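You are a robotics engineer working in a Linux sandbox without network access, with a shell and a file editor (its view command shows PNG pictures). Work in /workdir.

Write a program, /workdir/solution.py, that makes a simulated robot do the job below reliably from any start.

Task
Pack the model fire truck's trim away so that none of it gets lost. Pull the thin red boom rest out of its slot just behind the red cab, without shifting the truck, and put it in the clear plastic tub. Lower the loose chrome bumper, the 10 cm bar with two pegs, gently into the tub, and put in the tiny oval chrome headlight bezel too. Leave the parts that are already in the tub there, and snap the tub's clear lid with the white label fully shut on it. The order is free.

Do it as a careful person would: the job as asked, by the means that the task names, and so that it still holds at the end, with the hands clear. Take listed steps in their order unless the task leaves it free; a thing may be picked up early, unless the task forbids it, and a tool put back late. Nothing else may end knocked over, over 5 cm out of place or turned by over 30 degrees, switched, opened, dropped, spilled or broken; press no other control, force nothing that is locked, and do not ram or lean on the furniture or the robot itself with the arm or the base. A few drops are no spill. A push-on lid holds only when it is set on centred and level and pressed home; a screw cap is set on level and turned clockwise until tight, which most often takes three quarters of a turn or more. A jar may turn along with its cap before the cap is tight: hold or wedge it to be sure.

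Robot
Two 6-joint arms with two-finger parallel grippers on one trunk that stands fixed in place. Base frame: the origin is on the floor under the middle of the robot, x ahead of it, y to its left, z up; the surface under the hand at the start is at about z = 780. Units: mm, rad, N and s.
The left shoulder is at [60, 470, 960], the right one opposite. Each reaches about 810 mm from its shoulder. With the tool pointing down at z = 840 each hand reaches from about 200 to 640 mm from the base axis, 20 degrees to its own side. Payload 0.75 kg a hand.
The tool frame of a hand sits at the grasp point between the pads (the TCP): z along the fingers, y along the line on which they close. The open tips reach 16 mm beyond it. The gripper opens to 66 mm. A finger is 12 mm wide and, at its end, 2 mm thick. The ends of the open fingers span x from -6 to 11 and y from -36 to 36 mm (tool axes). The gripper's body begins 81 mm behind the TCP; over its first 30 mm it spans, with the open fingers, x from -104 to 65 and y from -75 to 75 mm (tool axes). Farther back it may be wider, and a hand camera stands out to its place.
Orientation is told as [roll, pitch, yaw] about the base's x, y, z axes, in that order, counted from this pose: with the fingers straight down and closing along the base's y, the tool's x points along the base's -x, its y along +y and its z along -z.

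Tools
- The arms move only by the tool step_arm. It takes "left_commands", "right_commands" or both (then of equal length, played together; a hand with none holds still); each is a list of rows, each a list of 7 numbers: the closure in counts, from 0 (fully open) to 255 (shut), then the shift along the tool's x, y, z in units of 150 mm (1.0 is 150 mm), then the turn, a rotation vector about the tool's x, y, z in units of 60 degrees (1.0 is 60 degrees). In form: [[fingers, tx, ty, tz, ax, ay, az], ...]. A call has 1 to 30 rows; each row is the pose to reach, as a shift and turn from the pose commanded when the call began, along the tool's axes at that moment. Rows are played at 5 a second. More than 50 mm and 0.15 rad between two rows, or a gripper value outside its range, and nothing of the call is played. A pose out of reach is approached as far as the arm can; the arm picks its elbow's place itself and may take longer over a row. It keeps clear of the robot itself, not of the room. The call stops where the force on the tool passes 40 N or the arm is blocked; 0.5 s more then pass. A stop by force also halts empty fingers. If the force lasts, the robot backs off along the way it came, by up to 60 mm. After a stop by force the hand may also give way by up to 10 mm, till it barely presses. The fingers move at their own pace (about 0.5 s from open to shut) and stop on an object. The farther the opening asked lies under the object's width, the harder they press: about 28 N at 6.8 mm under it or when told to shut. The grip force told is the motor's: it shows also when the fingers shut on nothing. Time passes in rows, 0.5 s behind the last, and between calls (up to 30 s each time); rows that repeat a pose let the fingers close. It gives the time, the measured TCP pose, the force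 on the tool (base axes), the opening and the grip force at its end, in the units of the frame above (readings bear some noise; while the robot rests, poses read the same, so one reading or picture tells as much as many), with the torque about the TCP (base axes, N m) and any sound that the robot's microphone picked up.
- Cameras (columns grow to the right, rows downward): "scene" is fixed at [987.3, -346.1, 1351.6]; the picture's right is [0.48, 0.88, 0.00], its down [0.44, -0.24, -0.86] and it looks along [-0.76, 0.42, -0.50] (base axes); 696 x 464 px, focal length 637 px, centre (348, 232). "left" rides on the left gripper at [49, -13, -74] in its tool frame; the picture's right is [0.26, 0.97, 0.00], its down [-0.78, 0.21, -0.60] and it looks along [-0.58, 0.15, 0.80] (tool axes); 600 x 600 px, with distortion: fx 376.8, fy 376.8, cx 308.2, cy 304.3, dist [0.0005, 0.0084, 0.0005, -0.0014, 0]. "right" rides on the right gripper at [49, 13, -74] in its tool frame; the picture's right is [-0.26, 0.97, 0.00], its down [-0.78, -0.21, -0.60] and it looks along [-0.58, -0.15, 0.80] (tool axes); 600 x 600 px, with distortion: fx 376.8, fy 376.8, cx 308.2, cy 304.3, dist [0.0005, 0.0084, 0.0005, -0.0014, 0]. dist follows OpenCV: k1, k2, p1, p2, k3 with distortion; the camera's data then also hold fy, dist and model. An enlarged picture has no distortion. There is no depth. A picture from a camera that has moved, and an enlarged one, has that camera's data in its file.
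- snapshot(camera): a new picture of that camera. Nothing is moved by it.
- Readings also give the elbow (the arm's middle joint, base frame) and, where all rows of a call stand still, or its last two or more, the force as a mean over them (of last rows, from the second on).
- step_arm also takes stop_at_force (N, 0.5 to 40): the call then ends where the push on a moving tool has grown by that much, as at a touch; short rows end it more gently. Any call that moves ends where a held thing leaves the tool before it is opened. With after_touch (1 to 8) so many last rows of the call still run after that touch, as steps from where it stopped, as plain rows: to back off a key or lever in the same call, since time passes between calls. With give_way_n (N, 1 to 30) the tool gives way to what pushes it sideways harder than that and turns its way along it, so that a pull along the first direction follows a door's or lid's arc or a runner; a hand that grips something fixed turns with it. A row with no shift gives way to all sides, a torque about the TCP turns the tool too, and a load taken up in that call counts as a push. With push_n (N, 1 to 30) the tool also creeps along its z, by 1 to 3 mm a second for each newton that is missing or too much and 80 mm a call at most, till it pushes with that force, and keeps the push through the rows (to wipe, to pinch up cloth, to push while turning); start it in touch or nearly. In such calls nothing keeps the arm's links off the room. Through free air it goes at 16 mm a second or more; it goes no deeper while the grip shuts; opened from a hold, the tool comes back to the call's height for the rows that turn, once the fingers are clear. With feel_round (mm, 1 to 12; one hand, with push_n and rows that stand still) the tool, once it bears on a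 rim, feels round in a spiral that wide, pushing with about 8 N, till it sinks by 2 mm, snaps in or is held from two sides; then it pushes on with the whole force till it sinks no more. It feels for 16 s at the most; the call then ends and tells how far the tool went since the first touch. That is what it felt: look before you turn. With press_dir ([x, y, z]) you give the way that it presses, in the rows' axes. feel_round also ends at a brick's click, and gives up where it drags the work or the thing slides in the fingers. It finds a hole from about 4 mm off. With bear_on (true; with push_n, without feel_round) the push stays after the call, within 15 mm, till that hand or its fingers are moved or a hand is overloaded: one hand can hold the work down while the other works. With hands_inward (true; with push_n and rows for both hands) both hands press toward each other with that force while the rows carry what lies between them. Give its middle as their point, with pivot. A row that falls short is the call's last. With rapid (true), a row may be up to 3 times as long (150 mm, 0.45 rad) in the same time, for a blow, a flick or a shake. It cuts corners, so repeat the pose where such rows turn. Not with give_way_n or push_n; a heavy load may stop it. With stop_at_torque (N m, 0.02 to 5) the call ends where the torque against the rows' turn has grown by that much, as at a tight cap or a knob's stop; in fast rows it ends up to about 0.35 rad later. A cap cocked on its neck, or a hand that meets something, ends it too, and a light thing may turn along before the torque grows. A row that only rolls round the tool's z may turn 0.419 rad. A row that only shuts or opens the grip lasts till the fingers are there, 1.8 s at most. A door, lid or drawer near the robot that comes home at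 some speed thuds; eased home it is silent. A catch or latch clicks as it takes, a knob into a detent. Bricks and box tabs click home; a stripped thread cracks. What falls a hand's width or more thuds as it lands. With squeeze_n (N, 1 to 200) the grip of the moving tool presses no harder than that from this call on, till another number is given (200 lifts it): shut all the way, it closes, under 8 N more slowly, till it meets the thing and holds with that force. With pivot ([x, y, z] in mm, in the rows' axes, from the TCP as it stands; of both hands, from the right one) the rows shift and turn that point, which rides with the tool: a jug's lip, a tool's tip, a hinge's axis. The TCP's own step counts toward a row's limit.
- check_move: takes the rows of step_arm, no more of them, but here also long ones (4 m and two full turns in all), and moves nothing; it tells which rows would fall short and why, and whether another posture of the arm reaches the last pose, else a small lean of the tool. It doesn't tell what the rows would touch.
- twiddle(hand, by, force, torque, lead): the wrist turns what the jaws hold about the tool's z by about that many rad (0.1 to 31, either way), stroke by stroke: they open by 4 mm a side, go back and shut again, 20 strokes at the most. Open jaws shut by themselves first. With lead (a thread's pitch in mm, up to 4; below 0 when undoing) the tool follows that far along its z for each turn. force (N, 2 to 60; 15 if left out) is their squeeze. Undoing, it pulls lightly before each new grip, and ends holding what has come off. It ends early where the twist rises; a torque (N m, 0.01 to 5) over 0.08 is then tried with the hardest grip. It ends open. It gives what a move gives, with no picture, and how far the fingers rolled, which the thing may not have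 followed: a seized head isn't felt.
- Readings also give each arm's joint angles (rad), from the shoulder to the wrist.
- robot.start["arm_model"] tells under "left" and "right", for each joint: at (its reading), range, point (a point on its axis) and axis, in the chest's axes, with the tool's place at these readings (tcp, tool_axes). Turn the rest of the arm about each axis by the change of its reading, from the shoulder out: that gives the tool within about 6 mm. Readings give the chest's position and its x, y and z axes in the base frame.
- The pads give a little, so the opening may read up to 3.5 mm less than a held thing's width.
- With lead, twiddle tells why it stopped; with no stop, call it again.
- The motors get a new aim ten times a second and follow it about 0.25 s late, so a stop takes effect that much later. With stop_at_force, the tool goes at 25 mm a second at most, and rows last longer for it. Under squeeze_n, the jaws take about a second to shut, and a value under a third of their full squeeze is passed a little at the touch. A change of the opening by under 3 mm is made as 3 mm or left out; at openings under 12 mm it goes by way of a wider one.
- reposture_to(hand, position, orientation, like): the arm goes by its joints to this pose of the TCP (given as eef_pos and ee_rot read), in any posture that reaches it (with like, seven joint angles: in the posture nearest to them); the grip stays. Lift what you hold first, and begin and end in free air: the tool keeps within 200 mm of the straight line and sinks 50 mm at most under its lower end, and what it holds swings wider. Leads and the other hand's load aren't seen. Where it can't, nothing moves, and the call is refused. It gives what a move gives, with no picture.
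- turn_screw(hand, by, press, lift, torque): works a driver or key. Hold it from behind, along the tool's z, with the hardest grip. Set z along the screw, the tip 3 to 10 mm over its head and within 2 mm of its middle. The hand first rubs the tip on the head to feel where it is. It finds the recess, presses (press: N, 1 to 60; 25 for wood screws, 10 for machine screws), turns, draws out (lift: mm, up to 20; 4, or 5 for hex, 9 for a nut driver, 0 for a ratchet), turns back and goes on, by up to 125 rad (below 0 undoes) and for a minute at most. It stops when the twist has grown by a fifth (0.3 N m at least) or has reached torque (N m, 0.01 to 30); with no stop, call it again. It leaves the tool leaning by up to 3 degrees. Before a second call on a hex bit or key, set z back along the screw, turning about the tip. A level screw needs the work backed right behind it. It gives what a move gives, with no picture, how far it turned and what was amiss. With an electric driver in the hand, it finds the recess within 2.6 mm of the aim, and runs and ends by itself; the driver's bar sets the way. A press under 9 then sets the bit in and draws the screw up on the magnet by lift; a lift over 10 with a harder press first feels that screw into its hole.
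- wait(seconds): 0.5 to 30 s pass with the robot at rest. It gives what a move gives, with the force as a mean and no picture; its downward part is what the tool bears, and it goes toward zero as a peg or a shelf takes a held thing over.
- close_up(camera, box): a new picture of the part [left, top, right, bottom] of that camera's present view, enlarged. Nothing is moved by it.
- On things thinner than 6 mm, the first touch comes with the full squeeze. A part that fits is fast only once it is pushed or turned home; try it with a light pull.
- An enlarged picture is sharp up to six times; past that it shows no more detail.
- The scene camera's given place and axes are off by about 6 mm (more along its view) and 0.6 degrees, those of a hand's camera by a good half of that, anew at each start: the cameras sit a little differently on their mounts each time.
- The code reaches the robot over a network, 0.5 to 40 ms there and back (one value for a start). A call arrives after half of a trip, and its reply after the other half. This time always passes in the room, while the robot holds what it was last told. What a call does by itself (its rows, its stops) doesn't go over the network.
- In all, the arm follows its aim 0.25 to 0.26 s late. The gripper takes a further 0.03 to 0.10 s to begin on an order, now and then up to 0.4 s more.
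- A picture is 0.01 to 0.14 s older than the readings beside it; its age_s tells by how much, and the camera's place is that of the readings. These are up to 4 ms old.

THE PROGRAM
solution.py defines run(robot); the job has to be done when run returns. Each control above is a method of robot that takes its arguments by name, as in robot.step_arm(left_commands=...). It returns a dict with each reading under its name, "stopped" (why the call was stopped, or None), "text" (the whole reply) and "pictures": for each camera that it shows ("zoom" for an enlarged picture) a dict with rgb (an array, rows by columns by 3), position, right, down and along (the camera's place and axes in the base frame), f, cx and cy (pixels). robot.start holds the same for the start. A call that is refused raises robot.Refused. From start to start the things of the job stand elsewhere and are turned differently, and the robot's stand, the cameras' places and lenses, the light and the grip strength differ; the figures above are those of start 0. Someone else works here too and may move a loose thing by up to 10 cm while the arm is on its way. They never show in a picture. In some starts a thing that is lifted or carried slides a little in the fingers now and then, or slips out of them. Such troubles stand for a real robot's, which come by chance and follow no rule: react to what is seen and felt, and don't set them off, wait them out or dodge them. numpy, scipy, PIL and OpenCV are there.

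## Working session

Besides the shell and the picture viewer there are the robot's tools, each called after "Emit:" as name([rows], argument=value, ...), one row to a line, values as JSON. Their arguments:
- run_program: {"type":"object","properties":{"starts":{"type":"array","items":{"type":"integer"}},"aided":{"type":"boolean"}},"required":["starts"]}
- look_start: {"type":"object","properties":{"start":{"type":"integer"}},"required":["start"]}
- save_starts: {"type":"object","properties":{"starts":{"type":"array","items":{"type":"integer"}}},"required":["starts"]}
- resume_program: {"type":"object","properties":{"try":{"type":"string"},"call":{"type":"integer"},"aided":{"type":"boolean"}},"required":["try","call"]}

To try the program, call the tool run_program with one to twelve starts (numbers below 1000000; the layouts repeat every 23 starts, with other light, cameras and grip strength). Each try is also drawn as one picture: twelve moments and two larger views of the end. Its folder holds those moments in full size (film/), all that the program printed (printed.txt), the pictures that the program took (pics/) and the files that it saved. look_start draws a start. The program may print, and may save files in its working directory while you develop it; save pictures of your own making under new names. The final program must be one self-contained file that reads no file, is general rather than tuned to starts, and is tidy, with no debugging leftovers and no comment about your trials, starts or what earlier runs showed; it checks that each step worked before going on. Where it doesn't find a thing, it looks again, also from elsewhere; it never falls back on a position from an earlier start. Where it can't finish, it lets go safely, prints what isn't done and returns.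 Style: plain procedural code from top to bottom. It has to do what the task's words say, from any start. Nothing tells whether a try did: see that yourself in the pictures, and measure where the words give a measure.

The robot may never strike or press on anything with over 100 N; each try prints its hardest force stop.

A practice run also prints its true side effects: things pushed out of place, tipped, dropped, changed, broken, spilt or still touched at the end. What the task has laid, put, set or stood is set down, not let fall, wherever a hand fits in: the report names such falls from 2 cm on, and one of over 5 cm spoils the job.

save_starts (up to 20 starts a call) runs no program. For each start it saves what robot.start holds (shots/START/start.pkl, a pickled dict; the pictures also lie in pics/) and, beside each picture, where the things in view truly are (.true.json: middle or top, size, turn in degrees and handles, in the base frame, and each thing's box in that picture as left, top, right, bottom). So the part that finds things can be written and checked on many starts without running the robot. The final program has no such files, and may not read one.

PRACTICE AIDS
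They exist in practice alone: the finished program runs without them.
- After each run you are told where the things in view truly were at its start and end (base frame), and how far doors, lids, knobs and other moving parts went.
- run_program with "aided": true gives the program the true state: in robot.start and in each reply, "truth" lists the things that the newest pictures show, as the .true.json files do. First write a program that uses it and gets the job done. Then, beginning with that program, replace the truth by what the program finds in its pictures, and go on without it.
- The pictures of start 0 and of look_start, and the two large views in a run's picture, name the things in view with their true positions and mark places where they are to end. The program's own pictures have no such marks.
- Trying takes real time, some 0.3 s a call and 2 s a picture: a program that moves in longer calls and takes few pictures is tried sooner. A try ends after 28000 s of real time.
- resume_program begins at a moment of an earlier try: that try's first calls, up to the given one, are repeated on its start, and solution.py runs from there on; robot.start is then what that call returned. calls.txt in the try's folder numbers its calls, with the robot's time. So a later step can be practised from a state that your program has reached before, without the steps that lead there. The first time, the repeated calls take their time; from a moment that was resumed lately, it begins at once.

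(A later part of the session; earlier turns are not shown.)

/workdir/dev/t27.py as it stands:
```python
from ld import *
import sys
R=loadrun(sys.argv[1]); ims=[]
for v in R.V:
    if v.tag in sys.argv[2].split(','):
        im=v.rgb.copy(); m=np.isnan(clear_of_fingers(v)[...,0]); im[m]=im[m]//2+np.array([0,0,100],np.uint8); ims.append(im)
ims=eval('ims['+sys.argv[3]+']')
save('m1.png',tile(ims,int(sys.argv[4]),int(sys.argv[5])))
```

Emit:
run_program(starts=[15,16,17,18], aided=true)

```text
start 15: the program ran to its end; ended at 665 s after 374 calls; force stops 0; side effects: boom rest was dropped, not set down; boom rest was let fall 9 cm into its place; picture: runs/030_start15/film.png
truly, at the start (base frame, mm): boom rest middle [638.0, 103.0, 854.0], turned -89.0 degrees; parts tub middle [380.0, 80.0, 805.0], turned -90.0 degrees; chrome bumper middle [430.0, 211.0, 792.0], turned 122.0 degrees; headlight bezel middle [354.0, 263.0, 782.0], turned -174.0 degrees; tub lid middle [380.0, -100.0, 783.0], turned -90.0 degrees; model extinguisher middle [337.0, 75.0, 785.0], turned -84.0 degrees; model extinguisher middle [339.0, 97.0, 785.0], turned -94.0 degrees; roof beacon middle [395.0, 68.0, 786.0], turned -94.0 degrees; roof beacon middle [397.0, 100.0, 786.0], turned -94.0 degrees; magnifier head middle [652.0, 318.0, 1254.0], turned to -0.0 degrees (shut -15.0, open 60.0); truck cab middle [637.0, 178.0, 841.0], turned -89.0 degrees; front left wheel middle [595.0, 154.0, 804.0], turned to -0.0 degrees (shut 0.0, open 360.0); rear left wheel middle [608.0, -125.0, 804.0], turned to -0.0 degrees (shut 0.0, open 360.0); model fire truck middle [640.0, 1.0, 824.0], turned -89.0 degrees
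truly, at the end (base frame, mm): boom rest middle [538.0, 98.0, 796.0], turned -89.0 degrees; parts tub middle [382.0, 79.0, 805.0], turned -90.0 degrees; chrome bumper middle [437.0, 77.0, 794.0], turned 0.0 degrees; headlight bezel middle [360.0, 52.0, 783.0], turned -90.0 degrees; wax tin middle [555.0, -430.0, 787.0], turned -90.0 degrees; dusting brush middle [507.0, -634.0, 785.0], turned -89.0 degrees; cement brush middle [545.0, -611.0, 783.0], turned -92.0 degrees; wide paint brush middle [580.0, -612.0, 784.0], turned -86.0 degrees; fine paint brush middle [612.0, -611.0, 783.0], turned -89.0 degrees; mixing cup middle [670.0, -520.0, 801.0], turned -90.0 degrees; magnifier head middle [652.0, 318.0, 1254.0], turned to -0.0 degrees (shut -15.0, open 60.0); tub lid middle [382.0, 79.0, 828.0], turned -90.0 degrees; model extinguisher middle [340.0, 96.0, 785.0], turned -94.0 degrees; roof beacon middle [398.0, 99.0, 786.0], turned -95.0 degrees; mixing cup middle [695.0, -590.0, 801.0], turned -90.0 degrees; truck cab middle [637.0, 176.0, 841.0], turned -89.0 degrees
truly, parts that move: magnifier head turns from -15 (shut) to 60 (open) degrees: -0 at the start, -0 to -0 on the way, -0 at the end; front left wheel turns from 0 (shut) to 360 (open) degrees: -0 at the start, -0 to 5.6 on the way, 5.5 at the end; rear left wheel turns from 0 (shut) to 360 (open) degrees: -0 at the start, -0 to 5.5 on the way, 5.5 at the end; clothes peg leg turns from 0 (shut) to 14 (open) degrees: -0 at the start, -0 to -0 on the way, -0 at the end; clothes peg leg turns from 0 (shut) to 14 (open) degrees: -0 at the start, -0 to -0 on the way, -0 at the end; clothes peg leg turns from 0 (shut) to 14 (open) degrees: -0 at the start, -0 to -0 on the way, -0 at the end; front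 right wheel turns from 0 (shut) to 360 (open) degrees: -0 at the start, -0 to 5.5 on the way, 5.5 at the end; clothes peg leg turns from 0 (shut) to 14 (open) degrees: -0 at the start, -0 to -0 on the way, -0 at the end
Not done: boom rest
each, approached as far as the arm can: row 14 (row 14: the arm would meet the other arm; short 
 310   547s       !! stopped None ['left hand out of reach, approached as far as the arm can: row 2 (row 2: the arm would meet the other arm; short by
 311   548s       !! stopped None ['right hand out of reach, approached as far as the arm can: row 1 (row 1: the arm would meet the other arm; short b
 313   549s        !! stopped None ['left hand out of reach, approached as far as the arm can: row 2 (row 2: the arm would meet the other arm; short b
 367   648s        !! stopped None ['heard: snap']

start 16: the program ran to its end; ended at 908 s after 475 calls; force stops 0; side effects: chrome bumper was let fall 4 cm into its place; picture: runs/030_start16/film.png
truly, at the start (base frame, mm): boom rest middle [638.0, 53.0, 854.0], turned -89.0 degrees; parts tub middle [401.0, 11.0, 805.0], turned -99.0 degrees; chrome bumper middle [297.0, 230.0, 792.0], turned 147.0 degrees; headlight bezel middle [273.0, 124.0, 782.0], turned -63.0 degrees; model extinguisher middle [358.0, 13.0, 785.0], turned -93.0 degrees; model extinguisher middle [363.0, 34.0, 785.0], turned -103.0 degrees; tub lid middle [380.0, -150.0, 783.0], turned -90.0 degrees; roof beacon middle [414.0, -3.0, 786.0], turned -103.0 degrees; roof beacon middle [421.0, 28.0, 786.0], turned -103.0 degrees; truck cab middle [637.0, 128.0, 841.0], turned -89.0 degrees; model fire truck middle [640.0, -49.0, 824.0], turned -89.0 degrees; rear left wheel middle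 [608.0, -175.0, 804.0], turned to -0.0 degrees (shut 0.0, open 360.0); front left wheel middle [595.0, 104.0, 804.0], turned to -0.0 degrees (shut 0.0, open 360.0)
truly, at the end (base frame, mm): boom rest middle [445.0, -37.0, 783.0], turned -92.0 degrees; parts tub middle [396.0, -23.0, 805.0], turned -98.0 degrees; chrome bumper middle [413.0, 74.0, 805.0], turned -175.0 degrees; headlight bezel middle [378.0, -55.0, 783.0], turned -68.0 degrees; clothes peg leg middle [521.0, 590.0, 790.0], turned to -0.0 degrees (shut 0.0, open 14.0); wax tin middle [555.0, -480.0, 787.0], turned -90.0 degrees; clothes peg leg middle [550.0, 590.0, 790.0], turned to -0.0 degrees (shut 0.0, open 14.0); clothes peg middle [550.0, 585.0, 784.0], turned -87.0 degrees; clothes peg leg middle [579.0, 590.0, 790.0], turned to -0.0 degrees (shut 0.0, open 14.0); clothes peg middle [580.0, 585.0, 784.0], turned -79.0 degrees; cement brush middle [545.0, -661.0, 783.0], turned -92.0 degrees; dusting brush middle [507.0, -684.0, 785.0], turned -89.0 degrees; wide paint brush middle [580.0, -662.0, 784.0], turned -86.0 degrees; fine paint brush middle [612.0, -661.0, 783.0], turned -89.0 degrees; mixing cup middle [670.0, -570.0, 801.0], turned -90.0 degrees
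truly, parts that move: rear left wheel turns from 0 (shut) to 360 (open) degrees: -0 at the start, -9.5 to -0 on the way, -9.5 at the end; front left wheel turns from 0 (shut) to 360 (open) degrees: -0 at the start, -9.9 to -0 on the way, -9.9 at the end; clothes peg leg turns from 0 (shut) to 14 (open) degrees: -0 at the start, -0 to -0 on the way, -0 at the end; clothes peg leg turns from 0 (shut) to 14 (open) degrees: -0 at the start, -0 to -0 on the way, -0 at the end; clothes peg leg turns from 0 (shut) to 14 (open) degrees: -0 at the start, -0 to -0 on the way, -0 at the end; clothes peg leg turns from 0 (shut) to 14 (open) degrees: -0 at the start, -0 to -0 on the way, -0 at the end; front right wheel turns from 0 (shut) to 360 (open) degrees: -9.9 at the start, -9.9 to -9.9 on the way, -9.9 at the end
Not done: bumper, lid
7   141s      !! DROPPED bumper tip [396.1  99.9 850.8] open 0.0 F [-2.  3.  2.]
 160   349s      !! DROPPED boom rest tip [489.2  31.  885.9] open 0.0 F [ 0. -0.  1.]
 225   467s      !! DROPPED bezel tip [308.1  79.1 846.4] open 0.0 F [ 1. -2.  1.]
 281   555s      !! DROPPED lid tip [ 389.4 -157.3  852.5] open 0.0 F [1. 3. 1.]
 360   710s       !! stopped stopped in row 6 (left hand): the held thing left the tool; the commanded pose is now the measured one []
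 385   752s      !! stopped stopped in row 9 (left hand): the held thing left the tool; the commanded pose is now the measured one []

start 17: the program ran to its end; ended at 1121 s after 688 calls; force stops 0; side effects: boom rest was dropped, not set down; boom rest was let fall 5 cm into its place; picture: runs/030_start17/film.png
truly, at the start (base frame, mm): boom rest middle [638.0, 53.0, 854.0], turned -89.0 degrees; parts tub middle [406.0, 29.0, 805.0], turned 109.0 degrees; chrome bumper middle [379.0, 268.0, 792.0], turned 99.0 degrees; headlight bezel middle [351.0, 145.0, 782.0], turned 109.0 degrees; roof beacon middle [396.0, 5.0, 786.0], turned 105.0 degrees; tub lid middle [380.0, -150.0, 783.0], turned -90.0 degrees; roof beacon middle [388.0, 36.0, 786.0], turned 105.0 degrees; model extinguisher middle [451.0, 26.0, 785.0], turned 105.0 degrees; model extinguisher middle [445.0, 48.0, 785.0], turned 115.0 degrees; magnifier head middle [652.0, 268.0, 1254.0], turned to -0.0 degrees (shut -15.0, open 60.0); rear left wheel middle [608.0, -175.0, 804.0], turned to -0.0 degrees (shut 0.0, open 360.0); model fire truck middle [640.0, -49.0, 824.0], turned -89.0 degrees; front left wheel middle [595.0, 104.0, 804.0], turned to -0.0 degrees (shut 0.0, open 360.0); truck cab middle [637.0, 128.0, 841.0], turned -89.0 degrees
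truly, at the end (base frame, mm): boom rest middle [553.0, 94.0, 785.0], turned 125.0 degrees; parts tub middle [405.0, 31.0, 805.0], turned 109.0 degrees; chrome bumper middle [372.0, 19.0, 794.0], turned 49.0 degrees; headlight bezel middle [411.0, 67.0, 783.0], turned -71.0 degrees; clothes peg leg middle [521.0, 590.0, 790.0], turned to -0.0 degrees (shut 0.0, open 14.0); wax tin middle [555.0, -480.0, 787.0], turned -90.0 degrees; clothes peg middle [520.0, 585.0, 784.0], turned -95.0 degrees; clothes peg leg middle [550.0, 590.0, 790.0], turned to -0.0 degrees (shut 0.0, open 14.0); clothes peg middle [550.0, 585.0, 784.0], turned -87.0 degrees; clothes peg leg middle [579.0, 590.0, 790.0], turned to -0.0 degrees (shut 0.0, open 14.0); clothes peg middle [580.0, 585.0, 784.0], turned -79.0 degrees; cement brush middle [545.0, -661.0, 783.0], turned -92.0 degrees; dusting brush middle [507.0, -684.0, 785.0], turned -89.0 degrees; wide paint brush middle [580.0, -662.0, 784.0], turned -86.0 degrees; fine paint brush middle [612.0, -661.0, 783.0], turned -89.0 degrees; mixing cup middle [670.0, -570.0, 801.0], turned -90.0 degrees
truly, parts that move: magnifier head turns from -15 (shut) to 60 (open) degrees: -0 at the start, -0 to -0 on the way, -0 at the end; rear left wheel turns from 0 (shut) to 360 (open) degrees: -0 at the start, -0 to 3.1 on the way, 3.1 at the end; front left wheel turns from 0 (shut) to 360 (open) degrees: -0 at the start, -5.6 to 5.7 on the way, 2.5 at the end; clothes peg leg turns from 0 (shut) to 14 (open) degrees: -0 at the start, -0 to -0 on the way, -0 at the end; clothes peg leg turns from 0 (shut) to 14 (open) degrees: -0 at the start, -0 to -0 on the way, -0 at the end; front right wheel turns from 0 (shut) to 360 (open) degrees: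 -0 at the start, -5.6 to 6.8 on the way, 3.6 at the end; clothes peg leg turns from 0 (shut) to 14 (open) degrees: -0 at the start, -0 to -0 on the way, -0 at the end; clothes peg leg turns from 0 (shut) to 14 (open) degrees: -0 at the start, -0 to -0 on the way, -0 at the end
Not done: boom rest
  68   140s      !! DROPPED bumper tip [372.5 123.7 848.2] open 0.0 F [-6.  7.  1.]
 127   234s      !! DROPPED boom rest tip [482.7  55.2 892.1] open 0.0 F [ 2. -2. -7.]
 555   887s      !! DROPPED bezel tip [364.6 122.3 844.1] open 0.0 F [-4.  7.  1.]
 617   988s      !! DROPPED lid tip [ 385.  -181.2  853.3] open 0.0 F [2. 2. 2.]
 681  1104s        !! stopped None ['heard: snap']

start 18: the program ran to its end; ended at 719 s after 414 calls; force stops 0; side effects: boom rest was dropped, not set down; boom rest was let fall 10 cm into its place; picture: runs/030_start18/film.png
truly, at the start (base frame, mm): boom rest middle [638.0, 53.0, 854.0], turned -89.0 degrees; parts tub middle [380.0, 30.0, 805.0], turned -90.0 degrees; chrome bumper middle [396.0, 166.0, 792.0], turned -134.0 degrees; headlight bezel middle [256.0, 174.0, 782.0], turned 154.0 degrees; model extinguisher middle [337.0, 25.0, 785.0], turned -84.0 degrees; tub lid middle [380.0, -150.0, 783.0], turned -90.0 degrees; model extinguisher middle [339.0, 47.0, 785.0], turned -94.0 degrees; roof beacon middle [395.0, 18.0, 786.0], turned -94.0 degrees; roof beacon middle [397.0, 50.0, 786.0], turned -94.0 degrees; magnifier head middle [652.0, 268.0, 1254.0], turned to -0.0 degrees (shut -15.0, open 60.0); rear left wheel middle [608.0, -175.0, 804.0], turned to -0.0 degrees (shut 0.0, open 360.0); model fire truck middle [640.0, -49.0, 824.0], turned -89.0 degrees
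truly, at the end (base frame, mm): boom rest middle [432.0, 9.0, 788.0], turned 112.0 degrees; parts tub middle [373.0, 28.0, 805.0], turned -91.0 degrees; chrome bumper middle [428.0, 30.0, 794.0], turned -1.0 degrees; wax tin middle [555.0, -480.0, 787.0], turned -90.0 degrees; cement brush middle [545.0, -661.0, 783.0], turned -92.0 degrees; dusting brush middle [507.0, -684.0, 785.0], turned -89.0 degrees; wide paint brush middle [580.0, -662.0, 784.0], turned -86.0 degrees; fine paint brush middle [612.0, -661.0, 783.0], turned -89.0 degrees; mixing cup middle [670.0, -570.0, 801.0], turned -90.0 degrees; magnifier head middle [652.0, 268.0, 1254.0], turned to -0.0 degrees (shut -15.0, open 60.0)
truly, parts that move: magnifier head turns from -15 (shut) to 60 (open) degrees: -0 at the start, -0 to -0 on the way, -0 at the end; rear left wheel turns from 0 (shut) to 360 (open) degrees: -0 at the start, -0 to 1.1 on the way, 1.1 at the end; clothes peg leg turns from 0 (shut) to 14 (open) degrees: -0 at the start, -0 to -0 on the way, -0 at the end; front left wheel turns from 0 (shut) to 360 (open) degrees: -0 at the start, -0 to 2.2 on the way, 1.1 at the end; clothes peg leg turns from 0 (shut) to 14 (open) degrees: -0 at the start, -0 to -0 on the way, -0 at the end; clothes peg leg turns from 0 (shut) to 14 (open) degrees: -0 at the start, -0 to -0 on the way, -0 at the end; clothes peg leg turns from 0 (shut) to 14 (open) degrees: -0 at the start, -0 to -0 on the way, -0 at the end; front right wheel turns from 0 (shut) to 360 (open) degrees: -0 at the start, -0 to 1.1 on the way, 1.1 at the end
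Not done: bezel
  68   143s      !! DROPPED bumper tip [405.6 130.9 849.3] open 0.0 F [-6.  6.  3.]
 123   241s      !! DROPPED boom rest tip [450.7  41.  895.7] open 0.0 F [-4. 10.  1.]
 195   367s      !! stopped None ['heard: thud']
 196   369s      !! DROPPED bezel tip [305.9  79.3 842.4] open 0.0 F [-2.  5.  3.]
 345   591s      !! DROPPED lid tip [380.9 -50.3 852.4] open 0.0 F [-11. -16.  -1.]
 407   701s        !! stopped None ['heard: snap']
```

```bash
cd /workdir; awk '$1>=118 && $1<=260' runs/030_start17/trace.txt | grep -v "tub_off\|tub_in" | cut -c1-200 | head -70
```

```text
 120   220s    arrive left <608.4 53.4 871.7 y2.2 t47.0> [ 0.6  0.  -0.8] -> True off [0.5 0.3 1.2] F [-19.  19.   4.]
 121   222s    take left boom rest <635.6 56.0 849.8 y2.2 t90.0> 3.00 -> True tip [622.5  52.5 861.4] open 2.4 F [ 5. -6.  3.]
 121   222s   grip_in_slot  -> left 
 121   222s  pick  boom rest -> left 
 123   230s   lift_clear  left -> True 
 124   230s        TRUTH boom rest [539.0, 48.0, 893.0] -90.0 0
 124   230s        TRUTH model fire truck [640.0, -51.0, 824.0] -89.0 0
 127   234s      !! DROPPED boom rest tip [482.7  55.2 892.1] open 0.0 F [ 2. -2. -7.]
 127   234s  stow  left -> False 
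 130   238s       TRUTH boom rest [546.0, 104.0, 785.0] 124.0 90
 131   238s     match_closely view boom rest in its slot <637.7 88.5 780.0 y0.0 t0.0> -> (0.41 <635.1 88.4 780.0 y2.2 t0.0>) 
 132   238s     match_closely view boom rest in its slot <545.7 82.5 780.0 y0.0 t0.0> -> (0.33 <588.1 79.9 780.0 y-10.8 t0.0>) 
 132   238s    confirm  view boom rest in its slot [635.7  54.5 780. ] (90 130) arr -> None 
 132   238s   grip_in_slot  -> None 
 135   247s   likely_places  (view) boom rest -> (<543.0 108.6 780.0 y-143.5 t0.0>) 
 135   247s    best_grasp  boom rest <543.0 108.6 780.0 y-143.5 t0.0> -> left c11.8 w18 <541.0 111.0 798.7 y-142.4 t16.0> [ 0.6 -0.2 -0.8] 
 139   256s     match_closely view boom rest <542.5 109.6 780.0 y-143.5 t0.0> -> (0.90 <542.5 110.0 780.0 y-145.6 t0.0>) 
 139   256s    confirm  view boom rest [543.  108.6 780. ] (110 110) -> <542.5 110.0 780.0 y-145.6 t0.0> 
 150   272s    arrive left <540.5 112.5 800.2 y-144.4 t16.0> [ 0.6 -0.2 -0.8] -> False off [-1.6  1.6 -2.2] F [-19.  14.   4.]
 153   276s    let_go left 30.00 -> None tip [543.6 108.6 852.2] open 29.7 F [-0.  1. -9.]
 153   276s    best_grasp  boom rest <542.5 110.0 780.0 y-145.6 t0.0> -> left c11.8 w18 <540.5 112.5 798.7 y-144.4 t16.0> [ 0.6 -0.2 -0.8] 
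 157   281s     match_closely view boom rest <542.0 109.5 780.0 y-143.5 t0.0> -> (0.90 <542.7 110.0 780.0 y-145.6 t0.0>) 
 157   281s    confirm  view boom rest [542.5 110.  780. ] (110 110) -> <542.7 110.0 780.0 y-145.6 t0.0> 
 168   298s    arrive left <540.7 112.5 800.2 y-144.4 t16.0> [ 0.6 -0.2 -0.8] -> True off [-0.5  0.6 -2. ] F [-14.  11.   4.]
 170   301s    take left boom rest <542.7 110.0 780.0 y-145.6 t0.0> 17.70 -> False tip [544.2 108.5 785.9] open 0.0 F [-6.  4.  6.]
 173   306s    let_go left 30.00 -> None tip [544.7 108.2 852.4] open 30.0 F [-0.  0. -8.]
 173   306s    best_grasp  boom rest <542.7 110.0 780.0 y-145.6 t0.0> -> left c11.8 w18 <540.7 112.5 798.7 y-144.4 t16.0> [ 0.6 -0.2 -0.8] 
 176   311s       TRUTH boom rest [553.0, 94.0, 785.0] 125.0 90
 177   311s     match_closely view boom rest <549.7 99.0 780.0 y-143.5 t0.0> -> (0.90 <549.9 99.9 780.0 y-145.6 t0.0>) 
 177   311s    confirm  view boom rest [542.7 110.  780. ] (110 110) -> <549.9 99.9 780.0 y-145.6 t0.0> 
 177   311s    best_grasp  boom rest <549.9 99.9 780.0 y-145.6 t0.0> -> left c13.8 w18 <545.8 102.9 799.5 y-143.0 t24.0> [ 0.6 -0.2 -0.8] 
 180   316s     match_closely view boom rest <549.4 99.4 780.0 y-143.5 t0.0> -> (0.89 <549.3 99.9 780.0 y-143.5 t0.0>) 
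 180   316s    confirm  view boom rest [549.9  99.9 780. ] (110 110) -> <549.3 99.9 780.0 y-143.5 t0.0> 
 191   332s    arrive left <545.1 102.7 801.0 y-140.9 t24.0> [ 0.6 -0.2 -0.8] -> False off [ 0.7  0.9 -3.2] F [-16.  13.   6.]
 194   337s    let_go left 30.00 -> None tip [548.3  99.7 851.1] open 30.0 F [ 0. -1. -9.]
 194   337s   grip_lying  boom rest <543.0 108.6 780.0 y-143.5 t0.0> -> None 
 197   341s   likely_places  (view) boom rest -> (<549.0 99.9 780.0 y-143.5 t0.0>) 
 197   341s    best_grasp  boom rest <549.0 99.9 780.0 y-143.5 t0.0> -> left c13.9 w18 <544.8 102.7 799.5 y-140.9 t24.0> [ 0.6 -0.2 -0.8] 
 200   347s     match_closely view boom rest <550.0 99.4 780.0 y-143.5 t0.0> -> (0.89 <549.5 99.9 780.0 y-143.5 t0.0>) 
 200   347s    confirm  view boom rest [549.   99.9 780. ] (110 110) -> <549.5 99.9 780.0 y-143.5 t0.0> 
 211   363s    arrive left <545.3 102.7 801.0 y-140.9 t24.0> [ 0.6 -0.2 -0.8] -> False off [-0.3  1.5 -3.2] F [-17.  14.   7.]
 214   367s    let_go left 30.00 -> None tip [549.9  98.  852.7] open 30.0 F [-0.  0. -8.]
 214   367s    best_grasp  boom rest <549.5 99.9 780.0 y-143.5 t0.0> -> left c13.9 w18 <545.3 102.7 799.5 y-140.9 t24.0> [ 0.6 -0.2 -0.8] 
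 218   373s     match_closely view boom rest <549.0 99.4 780.0 y-143.5 t0.0> -> (0.89 <549.4 99.9 780.0 y-143.5 t0.0>) 
 218   373s    confirm  view boom rest [549.5  99.9 780. ] (110 110) -> <549.4 99.9 780.0 y-143.5 t0.0> 
 229   389s    arrive left <545.2 102.6 801.0 y-140.9 t24.0> [ 0.6 -0.2 -0.8] -> False off [-0.8  1.4 -3.4] F [-16.  13.   5.]
 232   393s    let_go left 30.00 -> None tip [552.7  97.8 852.8] open 30.0 F [-0. -0. -8.]
 232   393s    best_grasp  boom rest <549.4 99.9 780.0 y-143.5 t0.0> -> left c13.9 w18 <545.2 102.6 799.5 y-140.9 t24.0> [ 0.6 -0.2 -0.8] 
 236   399s     match_closely view boom rest <548.9 99.4 780.0 y-143.5 t0.0> -> (0.88 <550.1 100.3 780.0 y-145.6 t0.0>) 
 236   399s    confirm  view boom rest [549.4  99.9 780. ] (110 110) -> <550.1 100.3 780.0 y-145.6 t0.0> 
 247   415s    arrive left <546.0 103.3 801.0 y-143.0 t24.0> [ 0.6 -0.2 -0.8] -> False off [-0.6  0.6 -3.2] F [-17.  15.   5.]
 250   420s    let_go left 30.00 -> None tip [550.5 101.9 852.6] open 30.0 F [ 1.  1. -9.]
 250   420s    best_grasp  boom rest <550.1 100.3 780.0 y-145.6 t0.0> -> left c13.8 w18 <546.0 103.3 799.5 y-143.0 t24.0> [ 0.6 -0.2 -0.8] 
 254   426s     match_closely view boom rest <549.6 99.8 780.0 y-143.5 t0.0> -> (0.89 <549.8 99.8 780.0 y-145.6 t0.0>) 
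 254   426s    confirm  view boom rest [550.1 100.3 780. ] (110 110) -> <549.8 99.8 780.0 y-145.6 t0.0> 
```

```bash
cd /workdir; awk '$1>=62 && $1<=150' runs/030_start16/trace.txt | grep -v "tub_off\|tub_in" | cut -c1-180 | head -40; echo ....; awk '$1>=278' runs/030_start16/trace.txt | grep -v "tub_off\|tub_in" | cut -c1-180 | head -70
```

```text
  62   132s    take left bumper <307.9 224.9 780.0 y56.9 t0.0> 14.60 -> True tip [309.9 223.9 782.1] open 14.1 F [-3.  2.  5.]
  62   132s   grip_lying  bumper <307.5 223.7 780.0 y53.4 t0.0> -> left 
  62   132s  pick  bumper -> left 
  63   134s   lift_clear  left -> True 
  64   134s        TRUTH chrome bumper [300.0, 228.0, 804.0] 147.0 1
  67   141s      !! DROPPED bumper tip [396.1  99.9 850.8] open 0.0 F [-2.  3.  2.]
  67   141s  stow  left -> False 
  71   152s      TRUTH chrome bumper [372.0, 116.0, 811.0] -162.0 48
  71   152s   likely_places  (view) bumper -> (<391.5 112.5 780.0 y97.8 t0.0>) 
  71   152s    best_grasp  bumper <391.5 112.5 780.0 y97.8 t0.0> -> left c5.0 w15 <390.8 117.6 798.1 y-82.2 t8.0> [ 0.5 -0.3 -0.8] 
  75   166s    confirm  view bumper [391.5 112.5 780. ] (110 110) -> None 
  75   166s   grip_lying  bumper <391.5 112.5 780.0 y97.8 t0.0> -> None 
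  78   172s   likely_places  (view) bumper -> () 
  91   191s   survey  0.00 370.00 -> None 
  91   191s   likely_places  (view view view view) bumper -> (<394.5 112.1 780.0 y97.8 t0.0>) 
  91   191s    best_grasp  bumper <394.5 112.1 780.0 y97.8 t0.0> -> left c5.0 w15 <393.8 117.2 798.1 y-82.2 t8.0> [ 0.5 -0.3 -0.8] 
  95   209s    confirm  view bumper [394.5 112.1 780. ] (110 110) -> None 
  95   209s   grip_lying  bumper <394.5 112.1 780.0 y97.8 t0.0> -> None 
 108   231s   survey  0.70 430.00 -> None 
 108   231s   likely_places  (view view view view) bumper -> () 
 122   260s   survey  -0.70 320.00 -> None 
 122   260s   likely_places  (view view view view) bumper -> (<399.0 110.6 780.0 y97.8 t0.0> <231.0 -123.3 780.0 y97.8 t0.0>) 
 122   260s    best_grasp  bumper <399.0 110.6 780.0 y97.8 t0.0> -> left c5.0 w15 <398.3 115.7 798.1 y-82.2 t8.0> [ 0.5 -0.3 -0.8] 
 126   278s       TRUTH chrome bumper [375.0, 115.0, 810.0] -163.0 49
 126   278s    confirm  view bumper [399.  110.6 780. ] (110 110) -> None 
 126   278s   grip_lying  bumper <399.0 110.6 780.0 y97.8 t0.0> -> None 
 126   278s    best_grasp  bumper <231.0 -123.3 780.0 y97.8 t0.0> -> left c9.7 w15 <230.8 -121.8 799.6 y97.8 t16.0> [ 0.3 -0.6 -0.8] 
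 130   293s    confirm  view bumper [ 231.  -123.3  780. ] (110 110) -> None 
 130   293s   grip_lying  bumper <231.0 -123.3 780.0 y97.8 t0.0> -> None 
 130   293s  pick  bumper -> None 
 132   296s    refit_ring  view tub -> True <405.2 12.1 780.1 y171.2 t0.0>
 132   296s   find_ring  left tub -> view 
 137   302s  inspect_tub  -> True ('[-9.  -3.1 -0.1]', 1045, None)
 137   302s pack  bumper -> False 
 141   312s     match_closely view boom rest in its slot <640.0 57.3 780.0 y0.0 t0.0> -> (0.89 <640.7 57.3 780.0 y2.2 t0.0>) 
 141   312s    confirm  view boom rest in its slot [641.   57.3 780. ] (90 130) arr -> <640.7 57.3 780.0 y2.2 t0.0> 
....
 281   555s      !! DROPPED lid tip [ 389.4 -157.3  852.5] open 0.0 F [1. 3. 1.]
 281   555s  set_lid_on  right -> False 
 285   565s      TRUTH boom rest [449.0, -4.0, 783.0] -96.0 90
 285   565s      TRUTH tub lid [387.0, -98.0, 811.0] -97.0 27
 285   565s   refit_ring  view lid -> True <391.2 -94.2 807.8 y-7.3 t26.9>
 285   565s  find_ring  right lid -> view 
 285   565s   best_pinch  -> (right <-3.0 61.5 18.0 y-0.0 t0.0>) 
 293   580s   arrive right <393.4 -47.0 851.7 y-7.3 t26.9> -> True off [ 0.2  0.  -0.2] F [-10. -12.   3.]
 294   581s   take right lid <391.1 -93.8 807.8 y-7.3 t26.9> 7.60 -> True tip [397.3 -39.5 837.9] open 7.6 F [-8. -8.  4.]
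 294   581s  grip_lid  -> right 
 298   588s      TRUTH boom rest [449.0, -3.0, 783.0] -102.0 90
 298   588s      TRUTH chrome bumper [375.0, 117.0, 810.0] -164.0 49
 298   588s      TRUTH tub lid [387.0, -93.0, 856.0] -98.0 27
 298   588s   refit_ring  view tub -> True <404.7 12.9 780.8 y171.1 t0.0>
 298   588s   see_lid view <390.6 -92.4 850.3 y-7.5 t26.6> -> None 
 304   602s      TRUTH tub lid [401.0, 12.0, 860.0] 80.0 1
 304   602s   refit_ring  view tub -> True <404.9 13.7 780.3 y171.1 t0.0>
 304   602s   see_lid view <405.3 12.8 857.7 y171.1 t0.6> -> <404.7 14.5 857.0 y170.8 t0.8> <0.3 -0.8 76.8 y-0.3 t0.8>
 309   609s   arrive right <399.5 -50.3 847.4 y171.3 t0.7> -> True off [-0.4 -0.1 -1. ] F [-13. -17.   2.]
 310   609s      TRUTH boom rest [449.0, -3.0, 783.0] 83.0 90
 310   609s      TRUTH chrome bumper [382.0, 118.0, 808.0] -164.0 57
 310   609s      TRUTH tub lid [402.0, 11.0, 835.0] 81.0 1
 310   609s   see_lid view <405.5 13.8 831.8 y171.0 t0.7> -> <405.0 13.4 832.2 y171.1 t0.8> <-0.2 0.3 52.0 y-0.0 t0.8>
 310   609s   tub there? fit[0.9 0.6] 0.97
 314   615s   let_go right 14.60 -> None tip [395.6 -50.6 855.3] open 14.7 F [-1.  1. -9.]
 314   615s  set_lid_on  right -> True 
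 318   626s       TRUTH boom rest [449.0, -3.0, 783.0] -100.0 90
 318   626s       TRUTH chrome bumper [386.0, 118.0, 807.0] -162.0 63
 318   626s    see_lid view <405.0 13.4 832.2 y171.1 t0.8> -> <406.4 13.2 830.9 y170.9 t2.9> <-1.5 0.3 50.6 y-0.2 t2.9>
 318   626s   lid_on_tub  -> [9.7 4.7 8.5 3.5] 
 326   642s    arrive left <429.7 77.3 844.3 y133.3 t0.0> [-0.3 -1.   0. ] -> True off [-0.5 -0.5  0.3] F [-17.  18.  -2.]
 327   645s   centre_lid  -> None 
 330   652s       TRUTH boom rest [447.0, -8.0, 783.0] -103.0 90
 330   652s       TRUTH parts tub [399.0, 7.0, 805.0] -100.0 0
 330   652s       TRUTH chrome bumper [386.0, 113.0, 807.0] -160.0 64
 330   652s       TRUTH headlight bezel [381.0, -25.0, 783.0] -69.0 180
 330   652s       TRUTH tub lid [400.0, 6.0, 833.0] 80.0 4
 330   652s    see_lid view <406.4 13.2 830.9 y170.9 t2.9> -> <404.1 8.0 830.1 y170.8 t3.9> <-0.1 5.8 49.8 y-0.3 t3.9>
 330   652s   lid_on_tub  -> [11.   4.7  6.9  0.6] 
 338   668s    arrive left <443.6 70.6 845.2 y133.8 t8.0> [-0.5 -0.8  0. ] -> True off [-0.3  0.2  0. ] F [-15.  17.   0.]
 339   671s   centre_lid  -> None 
 342   678s       TRUTH boom rest [445.0, -13.0, 783.0] -96.0 90
 342   678s       TRUTH parts tub [397.0, 3.0, 805.0] -100.0 0
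 342   678s       TRUTH chrome bumper [390.0, 107.0, 805.0] -153.0 75
 342   678s       TRUTH headlight bezel [378.0, -29.0, 783.0] -70.0 180
 342   678s       TRUTH tub lid [397.0, 2.0, 833.0] 80.0 3
 342   678s    see_lid view <404.1 8.0 830.1 y170.8 t3.9> -> <401.0 4.4 829.5 y169.9 t3.6> <2.4 9.8 49.3 y-1.2 t3.6>
 342   678s   lid_on_tub  -> [10.4  5.   5.5  0.1] 
 342   678s  snap_shut  -> False 
 346   687s   refit_ring  view lid -> True <401.0 4.6 829.8 y170.1 t3.2>
 346   687s  find_ring  left lid -> view 
 346   687s   best_pinch  -> (left <-3.0 -61.5 18.0 y-0.0 t0.0>) 
 354   699s   arrive left <413.7 64.3 850.1 y170.0 t3.3> -> True off [-0.8  0.6 -0.3] F [-16.  19.  -0.]
 355   701s   take left lid <401.0 5.0 829.2 y170.0 t3.3> 7.60 -> True tip [413.   63.9 833.9] open 7.6 F [-10.  13.   1.]
 355   701s  grip_lid  -> left 
 359   707s      TRUTH boom rest [445.0, -13.0, 783.0] -102.0 90
 359   707s      TRUTH chrome bumper [392.0, 107.0, 805.0] -157.0 72
 359   707s      TRUTH tub lid [398.0, 2.0, 855.0] 80.0 3
 359   707s   refit_ring  view tub -> False <404.9 13.7 780.3 y171.1 t0.0>
 360   710s       !! stopped stopped in row 6 (left hand): the held thing left the tool; the commanded pose is now the measured one []
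 362   712s       TRUTH boom rest [445.0, -13.0, 783.0] 134.0 90
 362   712s       TRUTH chrome bumper [397.0, 105.0, 804.0] -149.0 80
 362   712s       TRUTH tub lid [373.0, 73.0, 838.0] 76.0 8
 362   712s    refit_ring  view tub -> True <401.7 4.6 780.1 y170.2 t0.0>
 362   712s   find_ring  right tub -> view 
 362   712s   see_lid view <367.9 141.1 881.9 y165.7 t2.0> -> None 
 364   717s  set_lid_on  left -> False 
 368   726s   refit_ring  view lid -> True <376.8 73.9 835.4 y166.3 t7.7>
 370   728s   refit_ring  view lid -> True <376.7 74.4 835.8 y166.3 t7.5>
 370   728s  find_ring  left lid -> view 
```

```bash
cd /workdir; awk '$1>=192 && $1<=330' runs/030_start18/trace.txt | grep -v "tub_off\|tub_in" | cut -c1-170 | head -40; echo ....; awk '$1>=296 && $1<=322' runs/030_start15/trace.txt | grep -v "tub_off\|tub_in" | cut -c1-230 | head -40; echo ....;  awk '$1>=370' runs/030_start16/trace.txt | grep -v "tub_off\|tub_in\|TRUTH boom\|TRUTH chrome" | cut -c1-150 | head -40; grep -h "left the tool" -B3 runs/022*/trace.txt | cut -c1-150
```

```text
 192   363s   lift_clear  left -> True 
 193   363s        TRUTH headlight bezel [258.0, 171.0, 792.0] 154.0 0
 195   367s      !! stopped None ['heard: thud']
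 196   369s      !! DROPPED bezel tip [305.9  79.3 842.4] open 0.0 F [-2.  5.  3.]
 196   369s  stow  left -> False 
 199   374s      TRUTH headlight bezel [168.0, 18.0, 48.0] -63.0 0
 199   374s   likely_places  (view) bezel -> (<227.0 20.6 780.0 y90.0 t0.0> <211.0 127.6 780.0 y0.0 t0.0> <223.0 72.6 780.0 y90.0 t0.0>) 
 199   374s    best_grasp  bezel <227.0 20.6 780.0 y90.0 t0.0> -> left c0.5 w8 <227.0 17.6 796.0 y90.0 t0.0> [ 0.4 -0.5 -0.8] 
 202   377s     match_closely view bezel <129.0 47.6 780.0 y30.0 t0.0> -> (0.10 <133.5 57.6 780.0 y15.0 t0.0>) 
 203   377s     match_closely view bezel <177.0 -57.4 780.0 y90.0 t0.0> -> (0.50 <177.2 -44.9 780.0 y85.0 t0.0>) 
 204   377s     match_closely view bezel <117.0 -2.4 780.0 y0.0 t0.0> -> (0.11 <140.2 -6.4 780.0 y10.0 t0.0>) 
 204   377s    confirm  view bezel [227.   20.6 780. ] (110 110) -> None 
 204   377s   grip_lying  bezel <227.0 20.6 780.0 y90.0 t0.0> -> None 
 204   377s    best_grasp  bezel <211.0 127.6 780.0 y0.0 t0.0> -> left c0.8 w8 <214.0 127.6 796.0 y180.0 t0.0> [ 0.4 -0.5 -0.8] 
 208   385s     match_closely view bezel <137.0 199.6 780.0 y60.0 t0.0> -> (0.13 <150.5 222.6 780.0 y40.0 t0.0>) 
 208   385s    confirm  view bezel [211.  127.6 780. ] (110 110) -> None 
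 208   385s   grip_lying  bezel <211.0 127.6 780.0 y0.0 t0.0> -> None 
 208   385s    best_grasp  bezel <223.0 72.6 780.0 y90.0 t0.0> -> left c0.5 w8 <223.0 69.6 796.0 y90.0 t0.0> [ 0.4 -0.5 -0.8] 
 211   390s     match_closely view bezel <226.0 0.6 780.0 y90.0 t0.0> -> (0.51 <226.5 -2.4 780.0 y95.0 t0.0>) 
 212   390s     match_closely view bezel <223.0 30.6 780.0 y90.0 t0.0> -> (0.50 <222.7 30.9 780.0 y90.0 t0.0>) 
 213   390s     match_closely view bezel <176.0 22.6 780.0 y90.0 t0.0> -> (0.42 <176.2 35.1 780.0 y85.0 t0.0>) 
 213   390s    confirm  view bezel [223.   72.6 780. ] (110 110) -> None 
 213   390s   grip_lying  bezel <223.0 72.6 780.0 y90.0 t0.0> -> None 
 216   398s   likely_places  (view) bezel -> (<224.0 80.9 780.0 y150.0 t0.0> <228.0 5.9 780.0 y90.0 t0.0> <227.0 -34.1 780.0 y90.0 t0.0>) 
 216   398s    best_grasp  bezel <224.0 80.9 780.0 y150.0 t0.0> -> left c0.6 w8 <226.6 79.4 796.0 y150.0 t0.0> [ 0.4 -0.5 -0.8] 
 219   402s     match_closely view bezel <196.0 5.9 780.0 y90.0 t0.0> -> (0.39 <198.0 5.9 780.0 y90.0 t0.0>) 
 220   402s     match_closely view bezel <224.0 144.9 780.0 y90.0 t0.0> -> (0.34 <224.5 144.4 780.0 y90.0 t0.0>) 
 220   402s    confirm  view bezel [224.   80.9 780. ] (110 110) -> None 
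 220   402s   grip_lying  bezel <224.0 80.9 780.0 y150.0 t0.0> -> None 
 220   402s    best_grasp  bezel <228.0 5.9 780.0 y90.0 t0.0> -> left c0.5 w8 <228.0 2.9 796.0 y90.0 t0.0> [ 0.4 -0.5 -0.8] 
 223   406s     match_closely view bezel <177.0 -64.1 780.0 y90.0 t0.0> -> (0.49 <177.2 -51.4 780.0 y80.0 t0.0>) 
 224   406s     match_closely view bezel <227.0 -25.1 780.0 y90.0 t0.0> -> (0.43 <227.7 -22.9 780.0 y90.0 t0.0>) 
 224   406s    confirm  view bezel [228.    5.9 780. ] (110 110) -> None 
 224   406s   grip_lying  bezel <228.0 5.9 780.0 y90.0 t0.0> -> None 
 224   406s    best_grasp  bezel <227.0 -34.1 780.0 y90.0 t0.0> -> left c0.5 w8 <227.0 -37.1 796.0 y90.0 t0.0> [ 0.3 -0.5 -0.8] 
 227   410s     match_closely view bezel <127.0 -5.1 780.0 y30.0 t0.0> -> (0.10 <132.2 4.6 780.0 y15.0 t0.0>) 
 228   410s     match_closely view bezel <177.0 -107.1 780.0 y90.0 t0.0> -> (0.50 <177.2 -94.6 780.0 y85.0 t0.0>) 
 229   410s     match_closely view bezel <227.0 -60.1 780.0 y90.0 t0.0> -> (0.43 <227.5 -58.1 780.0 y90.0 t0.0>) 
 229   410s    confirm  view bezel [227.  -34.1 780. ] (110 110) -> None 
 229   410s   grip_lying  bezel <227.0 -34.1 780.0 y90.0 t0.0> -> None 
....
 296   524s   refit_ring  view lid -> True <379.8 -98.1 781.1 y-0.3 t0.3>
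 296   524s  find_ring  left lid -> view 
 296   524s   best_pinch  -> (left <0.7 61.5 19.0 y180.0 t8.0>) 
 304   537s   arrive left <381.3 -37.1 799.8 y179.8 t7.8> -> True off [ 0.3 -0.7  0.4] F [-17.  26.   2.]
 305   539s   take left lid <380.2 -98.5 780.7 y-0.2 t0.3> 7.60 -> True tip [379.9 -36.7 783.2] open 7.6 F [-14.  21.   2.]
 305   539s  grip_lid  -> left 
 308   546s      !! stopped None ['right hand out of reach, approached as far as the arm can: row 14 (row 14: the arm would meet the other arm; short by 19.0 mm and 0.052 rad)']
 309   546s      TRUTH tub lid [380.0, -100.0, 849.0] -90.0 1
 309   546s   refit_ring  view tub -> False <381.4 80.6 780.0 y0.1 t0.0>
 310   547s       !! stopped None ['left hand out of reach, approached as far as the arm can: row 2 (row 2: the arm would meet the other arm; short by 14.0 mm and 0.017 rad)']
 311   548s       !! stopped None ['right hand out of reach, approached as far as the arm can: row 1 (row 1: the arm would meet the other arm; short by 23.0 mm and 0.052 rad)']
 312   548s       TRUTH tub lid [377.0, -99.0, 850.0] -90.0 1
 312   548s    refit_ring  view tub -> False <381.4 80.6 780.0 y0.1 t0.0>
 313   549s        !! stopped None ['left hand out of reach, approached as far as the arm can: row 2 (row 2: the arm would meet the other arm; short by 15.0 mm and 0.017 rad)']
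 315   553s        TRUTH tub lid [378.0, -100.0, 853.0] -90.0 1
 318   560s        TRUTH tub lid [328.0, 401.0, 886.0] -90.0 8
 320   562s    survey  0.00 370.00 -> None 
 322   565s    refit_ring  view tub -> True <381.3 80.7 780.0 y0.2 t0.0>
 322   565s   find_ring  right tub -> view 
 322   565s   see_lid view <325.6 403.5 881.5 y-0.6 t7.7> -> None 
....
 370   728s   refit_ring  view lid -> True <376.7 74.4 835.8 y166.3 t7.5>
 370   728s  find_ring  left lid -> view 
 370   728s   best_pinch  -> (left <-3.0 -61.5 18.0 y-0.0 t0.0>) 
 378   739s   arrive left <392.4 134.8 851.4 y166.2 t7.7> -> True off [-0.2  0.3  0.4] F [-12.  12.   2.]
 379   741s   take left lid <376.6 74.7 835.5 y166.2 t7.7> 7.60 -> True tip [392.6 134.  834.4] open 7.6 F [-9. 10.  2.]
 379   741s  grip_lid  -> left 
 383   748s      TRUTH tub lid [375.0, 73.0, 858.0] 75.0 8
 383   748s   refit_ring  view tub -> True <401.8 4.7 780.4 y170.2 t0.0>
 383   748s   see_lid view <377.2 75.3 852.8 y166.2 t7.9> -> <379.1 73.3 854.8 y166.1 t7.9> <34.1 -63.7 74.4 y-4.1 t7.9>
 385   752s      !! stopped stopped in row 9 (left hand): the held thing left the tool; the commanded pose is now the measured one []
 385   752s  set_lid_on  left -> False 
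 389   761s      TRUTH tub lid [397.0, 5.0, 833.0] 80.0 2
 389   761s   refit_ring  view lid -> True <400.5 7.2 830.5 y170.6 t2.3>
 389   761s  find_ring  left lid -> view 
 389   761s   best_pinch  -> (left <-3.0 -61.5 18.0 y-0.0 t0.0>) 
 402   780s   arrive left <413.6 66.8 850.6 y170.5 t2.4> -> True off [-0.4  0.6 -0.8] F [-17.  19.  -2.]
 403   782s   take left lid <400.6 7.5 830.1 y170.5 t2.4> 7.60 -> True tip [411.5  67.4 835.9] open 7.6 F [-16.  18.   0.]
 403   782s  grip_lid  -> left 
 407   789s      TRUTH tub lid [398.0, 4.0, 856.0] 80.0 2
 407   789s   refit_ring  view tub -> True <401.8 4.6 780.5 y170.1 t0.0>
 407   789s   see_lid view <400.7 7.0 849.4 y170.3 t2.5> -> <402.4 5.3 852.6 y170.7 t2.7> <-0.4 -0.8 72.2 y0.6 t2.7>
 412   796s   arrive left <414.8 65.8 845.9 y170.0 t0.5> -> False off [ 1.2  0.2 -4.5] F [-15.  16.   4.]
 413   796s      TRUTH tub lid [396.0, 4.0, 836.0] 80.0 1
 413   796s   see_lid view <400.4 4.4 835.3 y170.0 t0.6> -> <399.8 5.1 832.8 y170.0 t0.4> <2.0 -0.2 52.3 y-0.1 t0.4>
 417   802s   let_go left 14.60 -> None tip [412.6  64.3 861. ] open 14.7 F [ -3.   3. -10.]
 417   802s  set_lid_on  left -> True 
 420   807s       TRUTH tub lid [397.0, 1.0, 833.0] 80.0 1
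 420   807s    see_lid view <399.8 5.1 832.8 y170.0 t0.4> -> <400.6 2.4 830.1 y170.4 t1.1> <0.8 2.4 49.6 y0.3 t1.1>
 420   807s   lid_on_tub  -> [6.6 4.7 6.9 5. ] 
 428   824s    arrive left <406.7 69.3 841.4 y130.9 t0.0> [-0.1 -1.   0. ] -> True off [0.2 0.4 0.1] F [-16.  19.  -0.]
 429   826s   centre_lid  -> None 
 432   834s       TRUTH parts tub [398.0, -11.0, 805.0] -100.0 0
 432   834s       TRUTH headlight bezel [379.0, -43.0, 783.0] -69.0 180
 432   834s       TRUTH tub lid [397.0, -13.0, 833.0] 80.0 1
 432   834s    see_lid view <400.6 2.4 830.1 y170.4 t1.1> -> <400.7 -11.4 830.2 y170.7 t1.0> <-1.7 15.9 49.7 y0.6 t1.0>
 432   834s   lid_on_tub  -> [6.5 4.8 6.9 5.2] 
 440   850s    arrive left <402.9 56.2 841.3 y129.6 t0.0> [-0. -1.  0.] -> True off [-1.   0.2  0.4] F [-15.  21.  -1.]
 441   852s   centre_lid  -> None 
 444   856s       TRUTH parts tub [396.0, -25.0, 805.0] -98.0 0
 444   856s       TRUTH headlight bezel [378.0, -57.0, 783.0] -67.0 180
 231   474s    tub there? fit[1. 1.] 0.97
 231   474s    tub there? fit[0.9 1. ] 0.86
 231   474s   inspect_tub  -> True (np.int64(4558), None)
 233   484s      !! stopped stopped in row 21 (left hand): the held thing left the tool; the commanded pose is now the measured one []
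--
 274   552s    tub there? fit[1.  0.9] 0.97
 274   552s    tub there? fit[0.9 1. ] 0.85
 274   552s   inspect_tub  -> True (np.int64(4505), None)
 276   563s      !! stopped stopped in row 21 (left hand): the held thing left the tool; the commanded pose is now the measured one []
--
  72   163s    tub there? fit[1. 1.] 0.95
  72   163s    tub there? fit[1. 1.] 0.87
  72   163s   inspect_tub  -> True (np.int64(1046), None)
  74   176s      !! stopped stopped in row 15 (left hand): the held thing left the tool; the commanded pose is now the measured one []
--
 105   235s    tub there? fit[1. 1.] 0.96
 105   235s    tub there? fit[1.  0.9] 0.87
 105   235s   inspect_tub  -> True (np.int64(1084), None)
 108   250s      !! stopped stopped in row 11 (left hand): the held thing left the tool; the commanded pose is now the measured one []
--
 233   491s   refit_ring  view tub -> True <380.1 31.3 780.5 y179.9 t0.0>
 233   491s   see_lid view <384.2 29.5 852.9 y0.0 t0.4> -> <382.7 28.7 852.2 y0.5 t0.3> <-2.6 2.5 71.8 y-179.5 t0.3>
 233   491s   corners_off  -> arr [[3.0, -3.2, -0.7], [2.1, -3.2, -0.4], [3.0, -1.9, -0.1], [2.1, -1.9, 0.2]]
 235   494s       !! stopped stopped in row 5 (right hand): the held thing left the tool; the commanded pose is now the measured one []
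```

```bash
cd /workdir; awk '$1>=115 && $1<=250' runs/030_start15/trace.txt | grep -v "tub_off\|tub_in" | cut -c1-170 | head -30; cd dev; python3 t27.py 030_start15 pick 1:5 4 360; cp m1.png m2.png;  python3 t27.py 030_start16 pick,grip_lying 2:6 4 360; python3 -c "
import cv2,numpy as np
cv2.imwrite('m1.png',np.vstack([cv2.imread('m2.png'),cv2.imread('m1.png')]))"
```

```text
 117   222s    arrive left <607.9 104.9 871.7 y2.2 t47.0> [ 0.6  0.  -0.8] -> True off [ 0.5 -0.3  0.4] F [-17.  14.   3.]
 118   224s    take left boom rest <635.1 107.4 849.8 y2.2 t90.0> 3.00 -> True tip [622.4 104.2 863. ] open 2.6 F [-8.  6.  3.]
 118   224s   grip_in_slot  -> left 
 118   224s  pick  boom rest -> left 
 121   233s       !! stopped None ['heard: thud']
 122   234s       !! DROPPED boom rest tip [520.9 101.2 902.1] open 0.0 F [ 12. -12.  -5.]
 122   234s   lift_clear  left -> False 
 122   234s  stow  left -> False 
 125   238s       TRUTH boom rest [538.0, 98.0, 796.0] -89.0 0
 125   238s       TRUTH model fire truck [640.0, -1.0, 824.0] -89.0 0
 126   238s     match_closely view boom rest in its slot <545.2 101.9 780.0 y0.0 t0.0> -> (0.41 <535.9 101.1 780.0 y2.2 t0.0>) 
 127   238s     match_closely view boom rest in its slot <622.2 137.9 780.0 y5.0 t0.0> -> (0.46 <622.4 137.4 780.0 y2.8 t0.0>) 
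 127   238s    confirm  view boom rest in its slot [635.2 105.9 780. ] (90 130) arr -> None 
 127   238s   grip_in_slot  -> None 
 130   246s   likely_places  (view) boom rest -> () 
 132   248s   likely_places  (view) boom rest -> () 
 145   267s   survey  0.00 370.00 -> None 
 145   267s   likely_places  (view view view view) boom rest -> () 
 159   294s   survey  0.70 430.00 -> None 
 159   294s   likely_places  (view view view view) boom rest -> (<544.5 106.5 780.0 y170.1 t0.0>) 
 159   294s    best_grasp  boom rest <544.5 106.5 780.0 y170.1 t0.0> -> left c7.3 w18 <543.0 106.8 797.6 y170.1 t16.0> [ 0.6 -0.2 -0.8] 
 163   305s     match_closely view boom rest <638.5 137.5 780.0 y-174.4 t0.0> -> (0.53 <638.0 137.7 780.0 y-174.4 t0.0>) 
 164   305s     match_closely view boom rest <626.5 91.0 780.0 y-4.3 t0.0> -> (0.48 <628.5 91.5 780.0 y-4.3 t0.0>) 
 165   305s     match_closely view boom rest <607.0 155.5 780.0 y0.0 t0.0> -> (0.52 <613.2 158.7 780.0 y16.5 t0.0>) 
 165   305s    confirm  view boom rest [544.5 106.5 780. ] (110 110) -> None 
 165   305s   grip_lying  boom rest <544.5 106.5 780.0 y170.1 t0.0> -> None 
 178   328s   survey  -0.70 320.00 -> None 
 178   328s   likely_places  (view view view view) boom rest -> () 
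 178   328s  pick  boom rest -> None 
 181   336s    refit_ring  view tub -> True <381.1 80.3 780.0 y0.0 t0.0>
```

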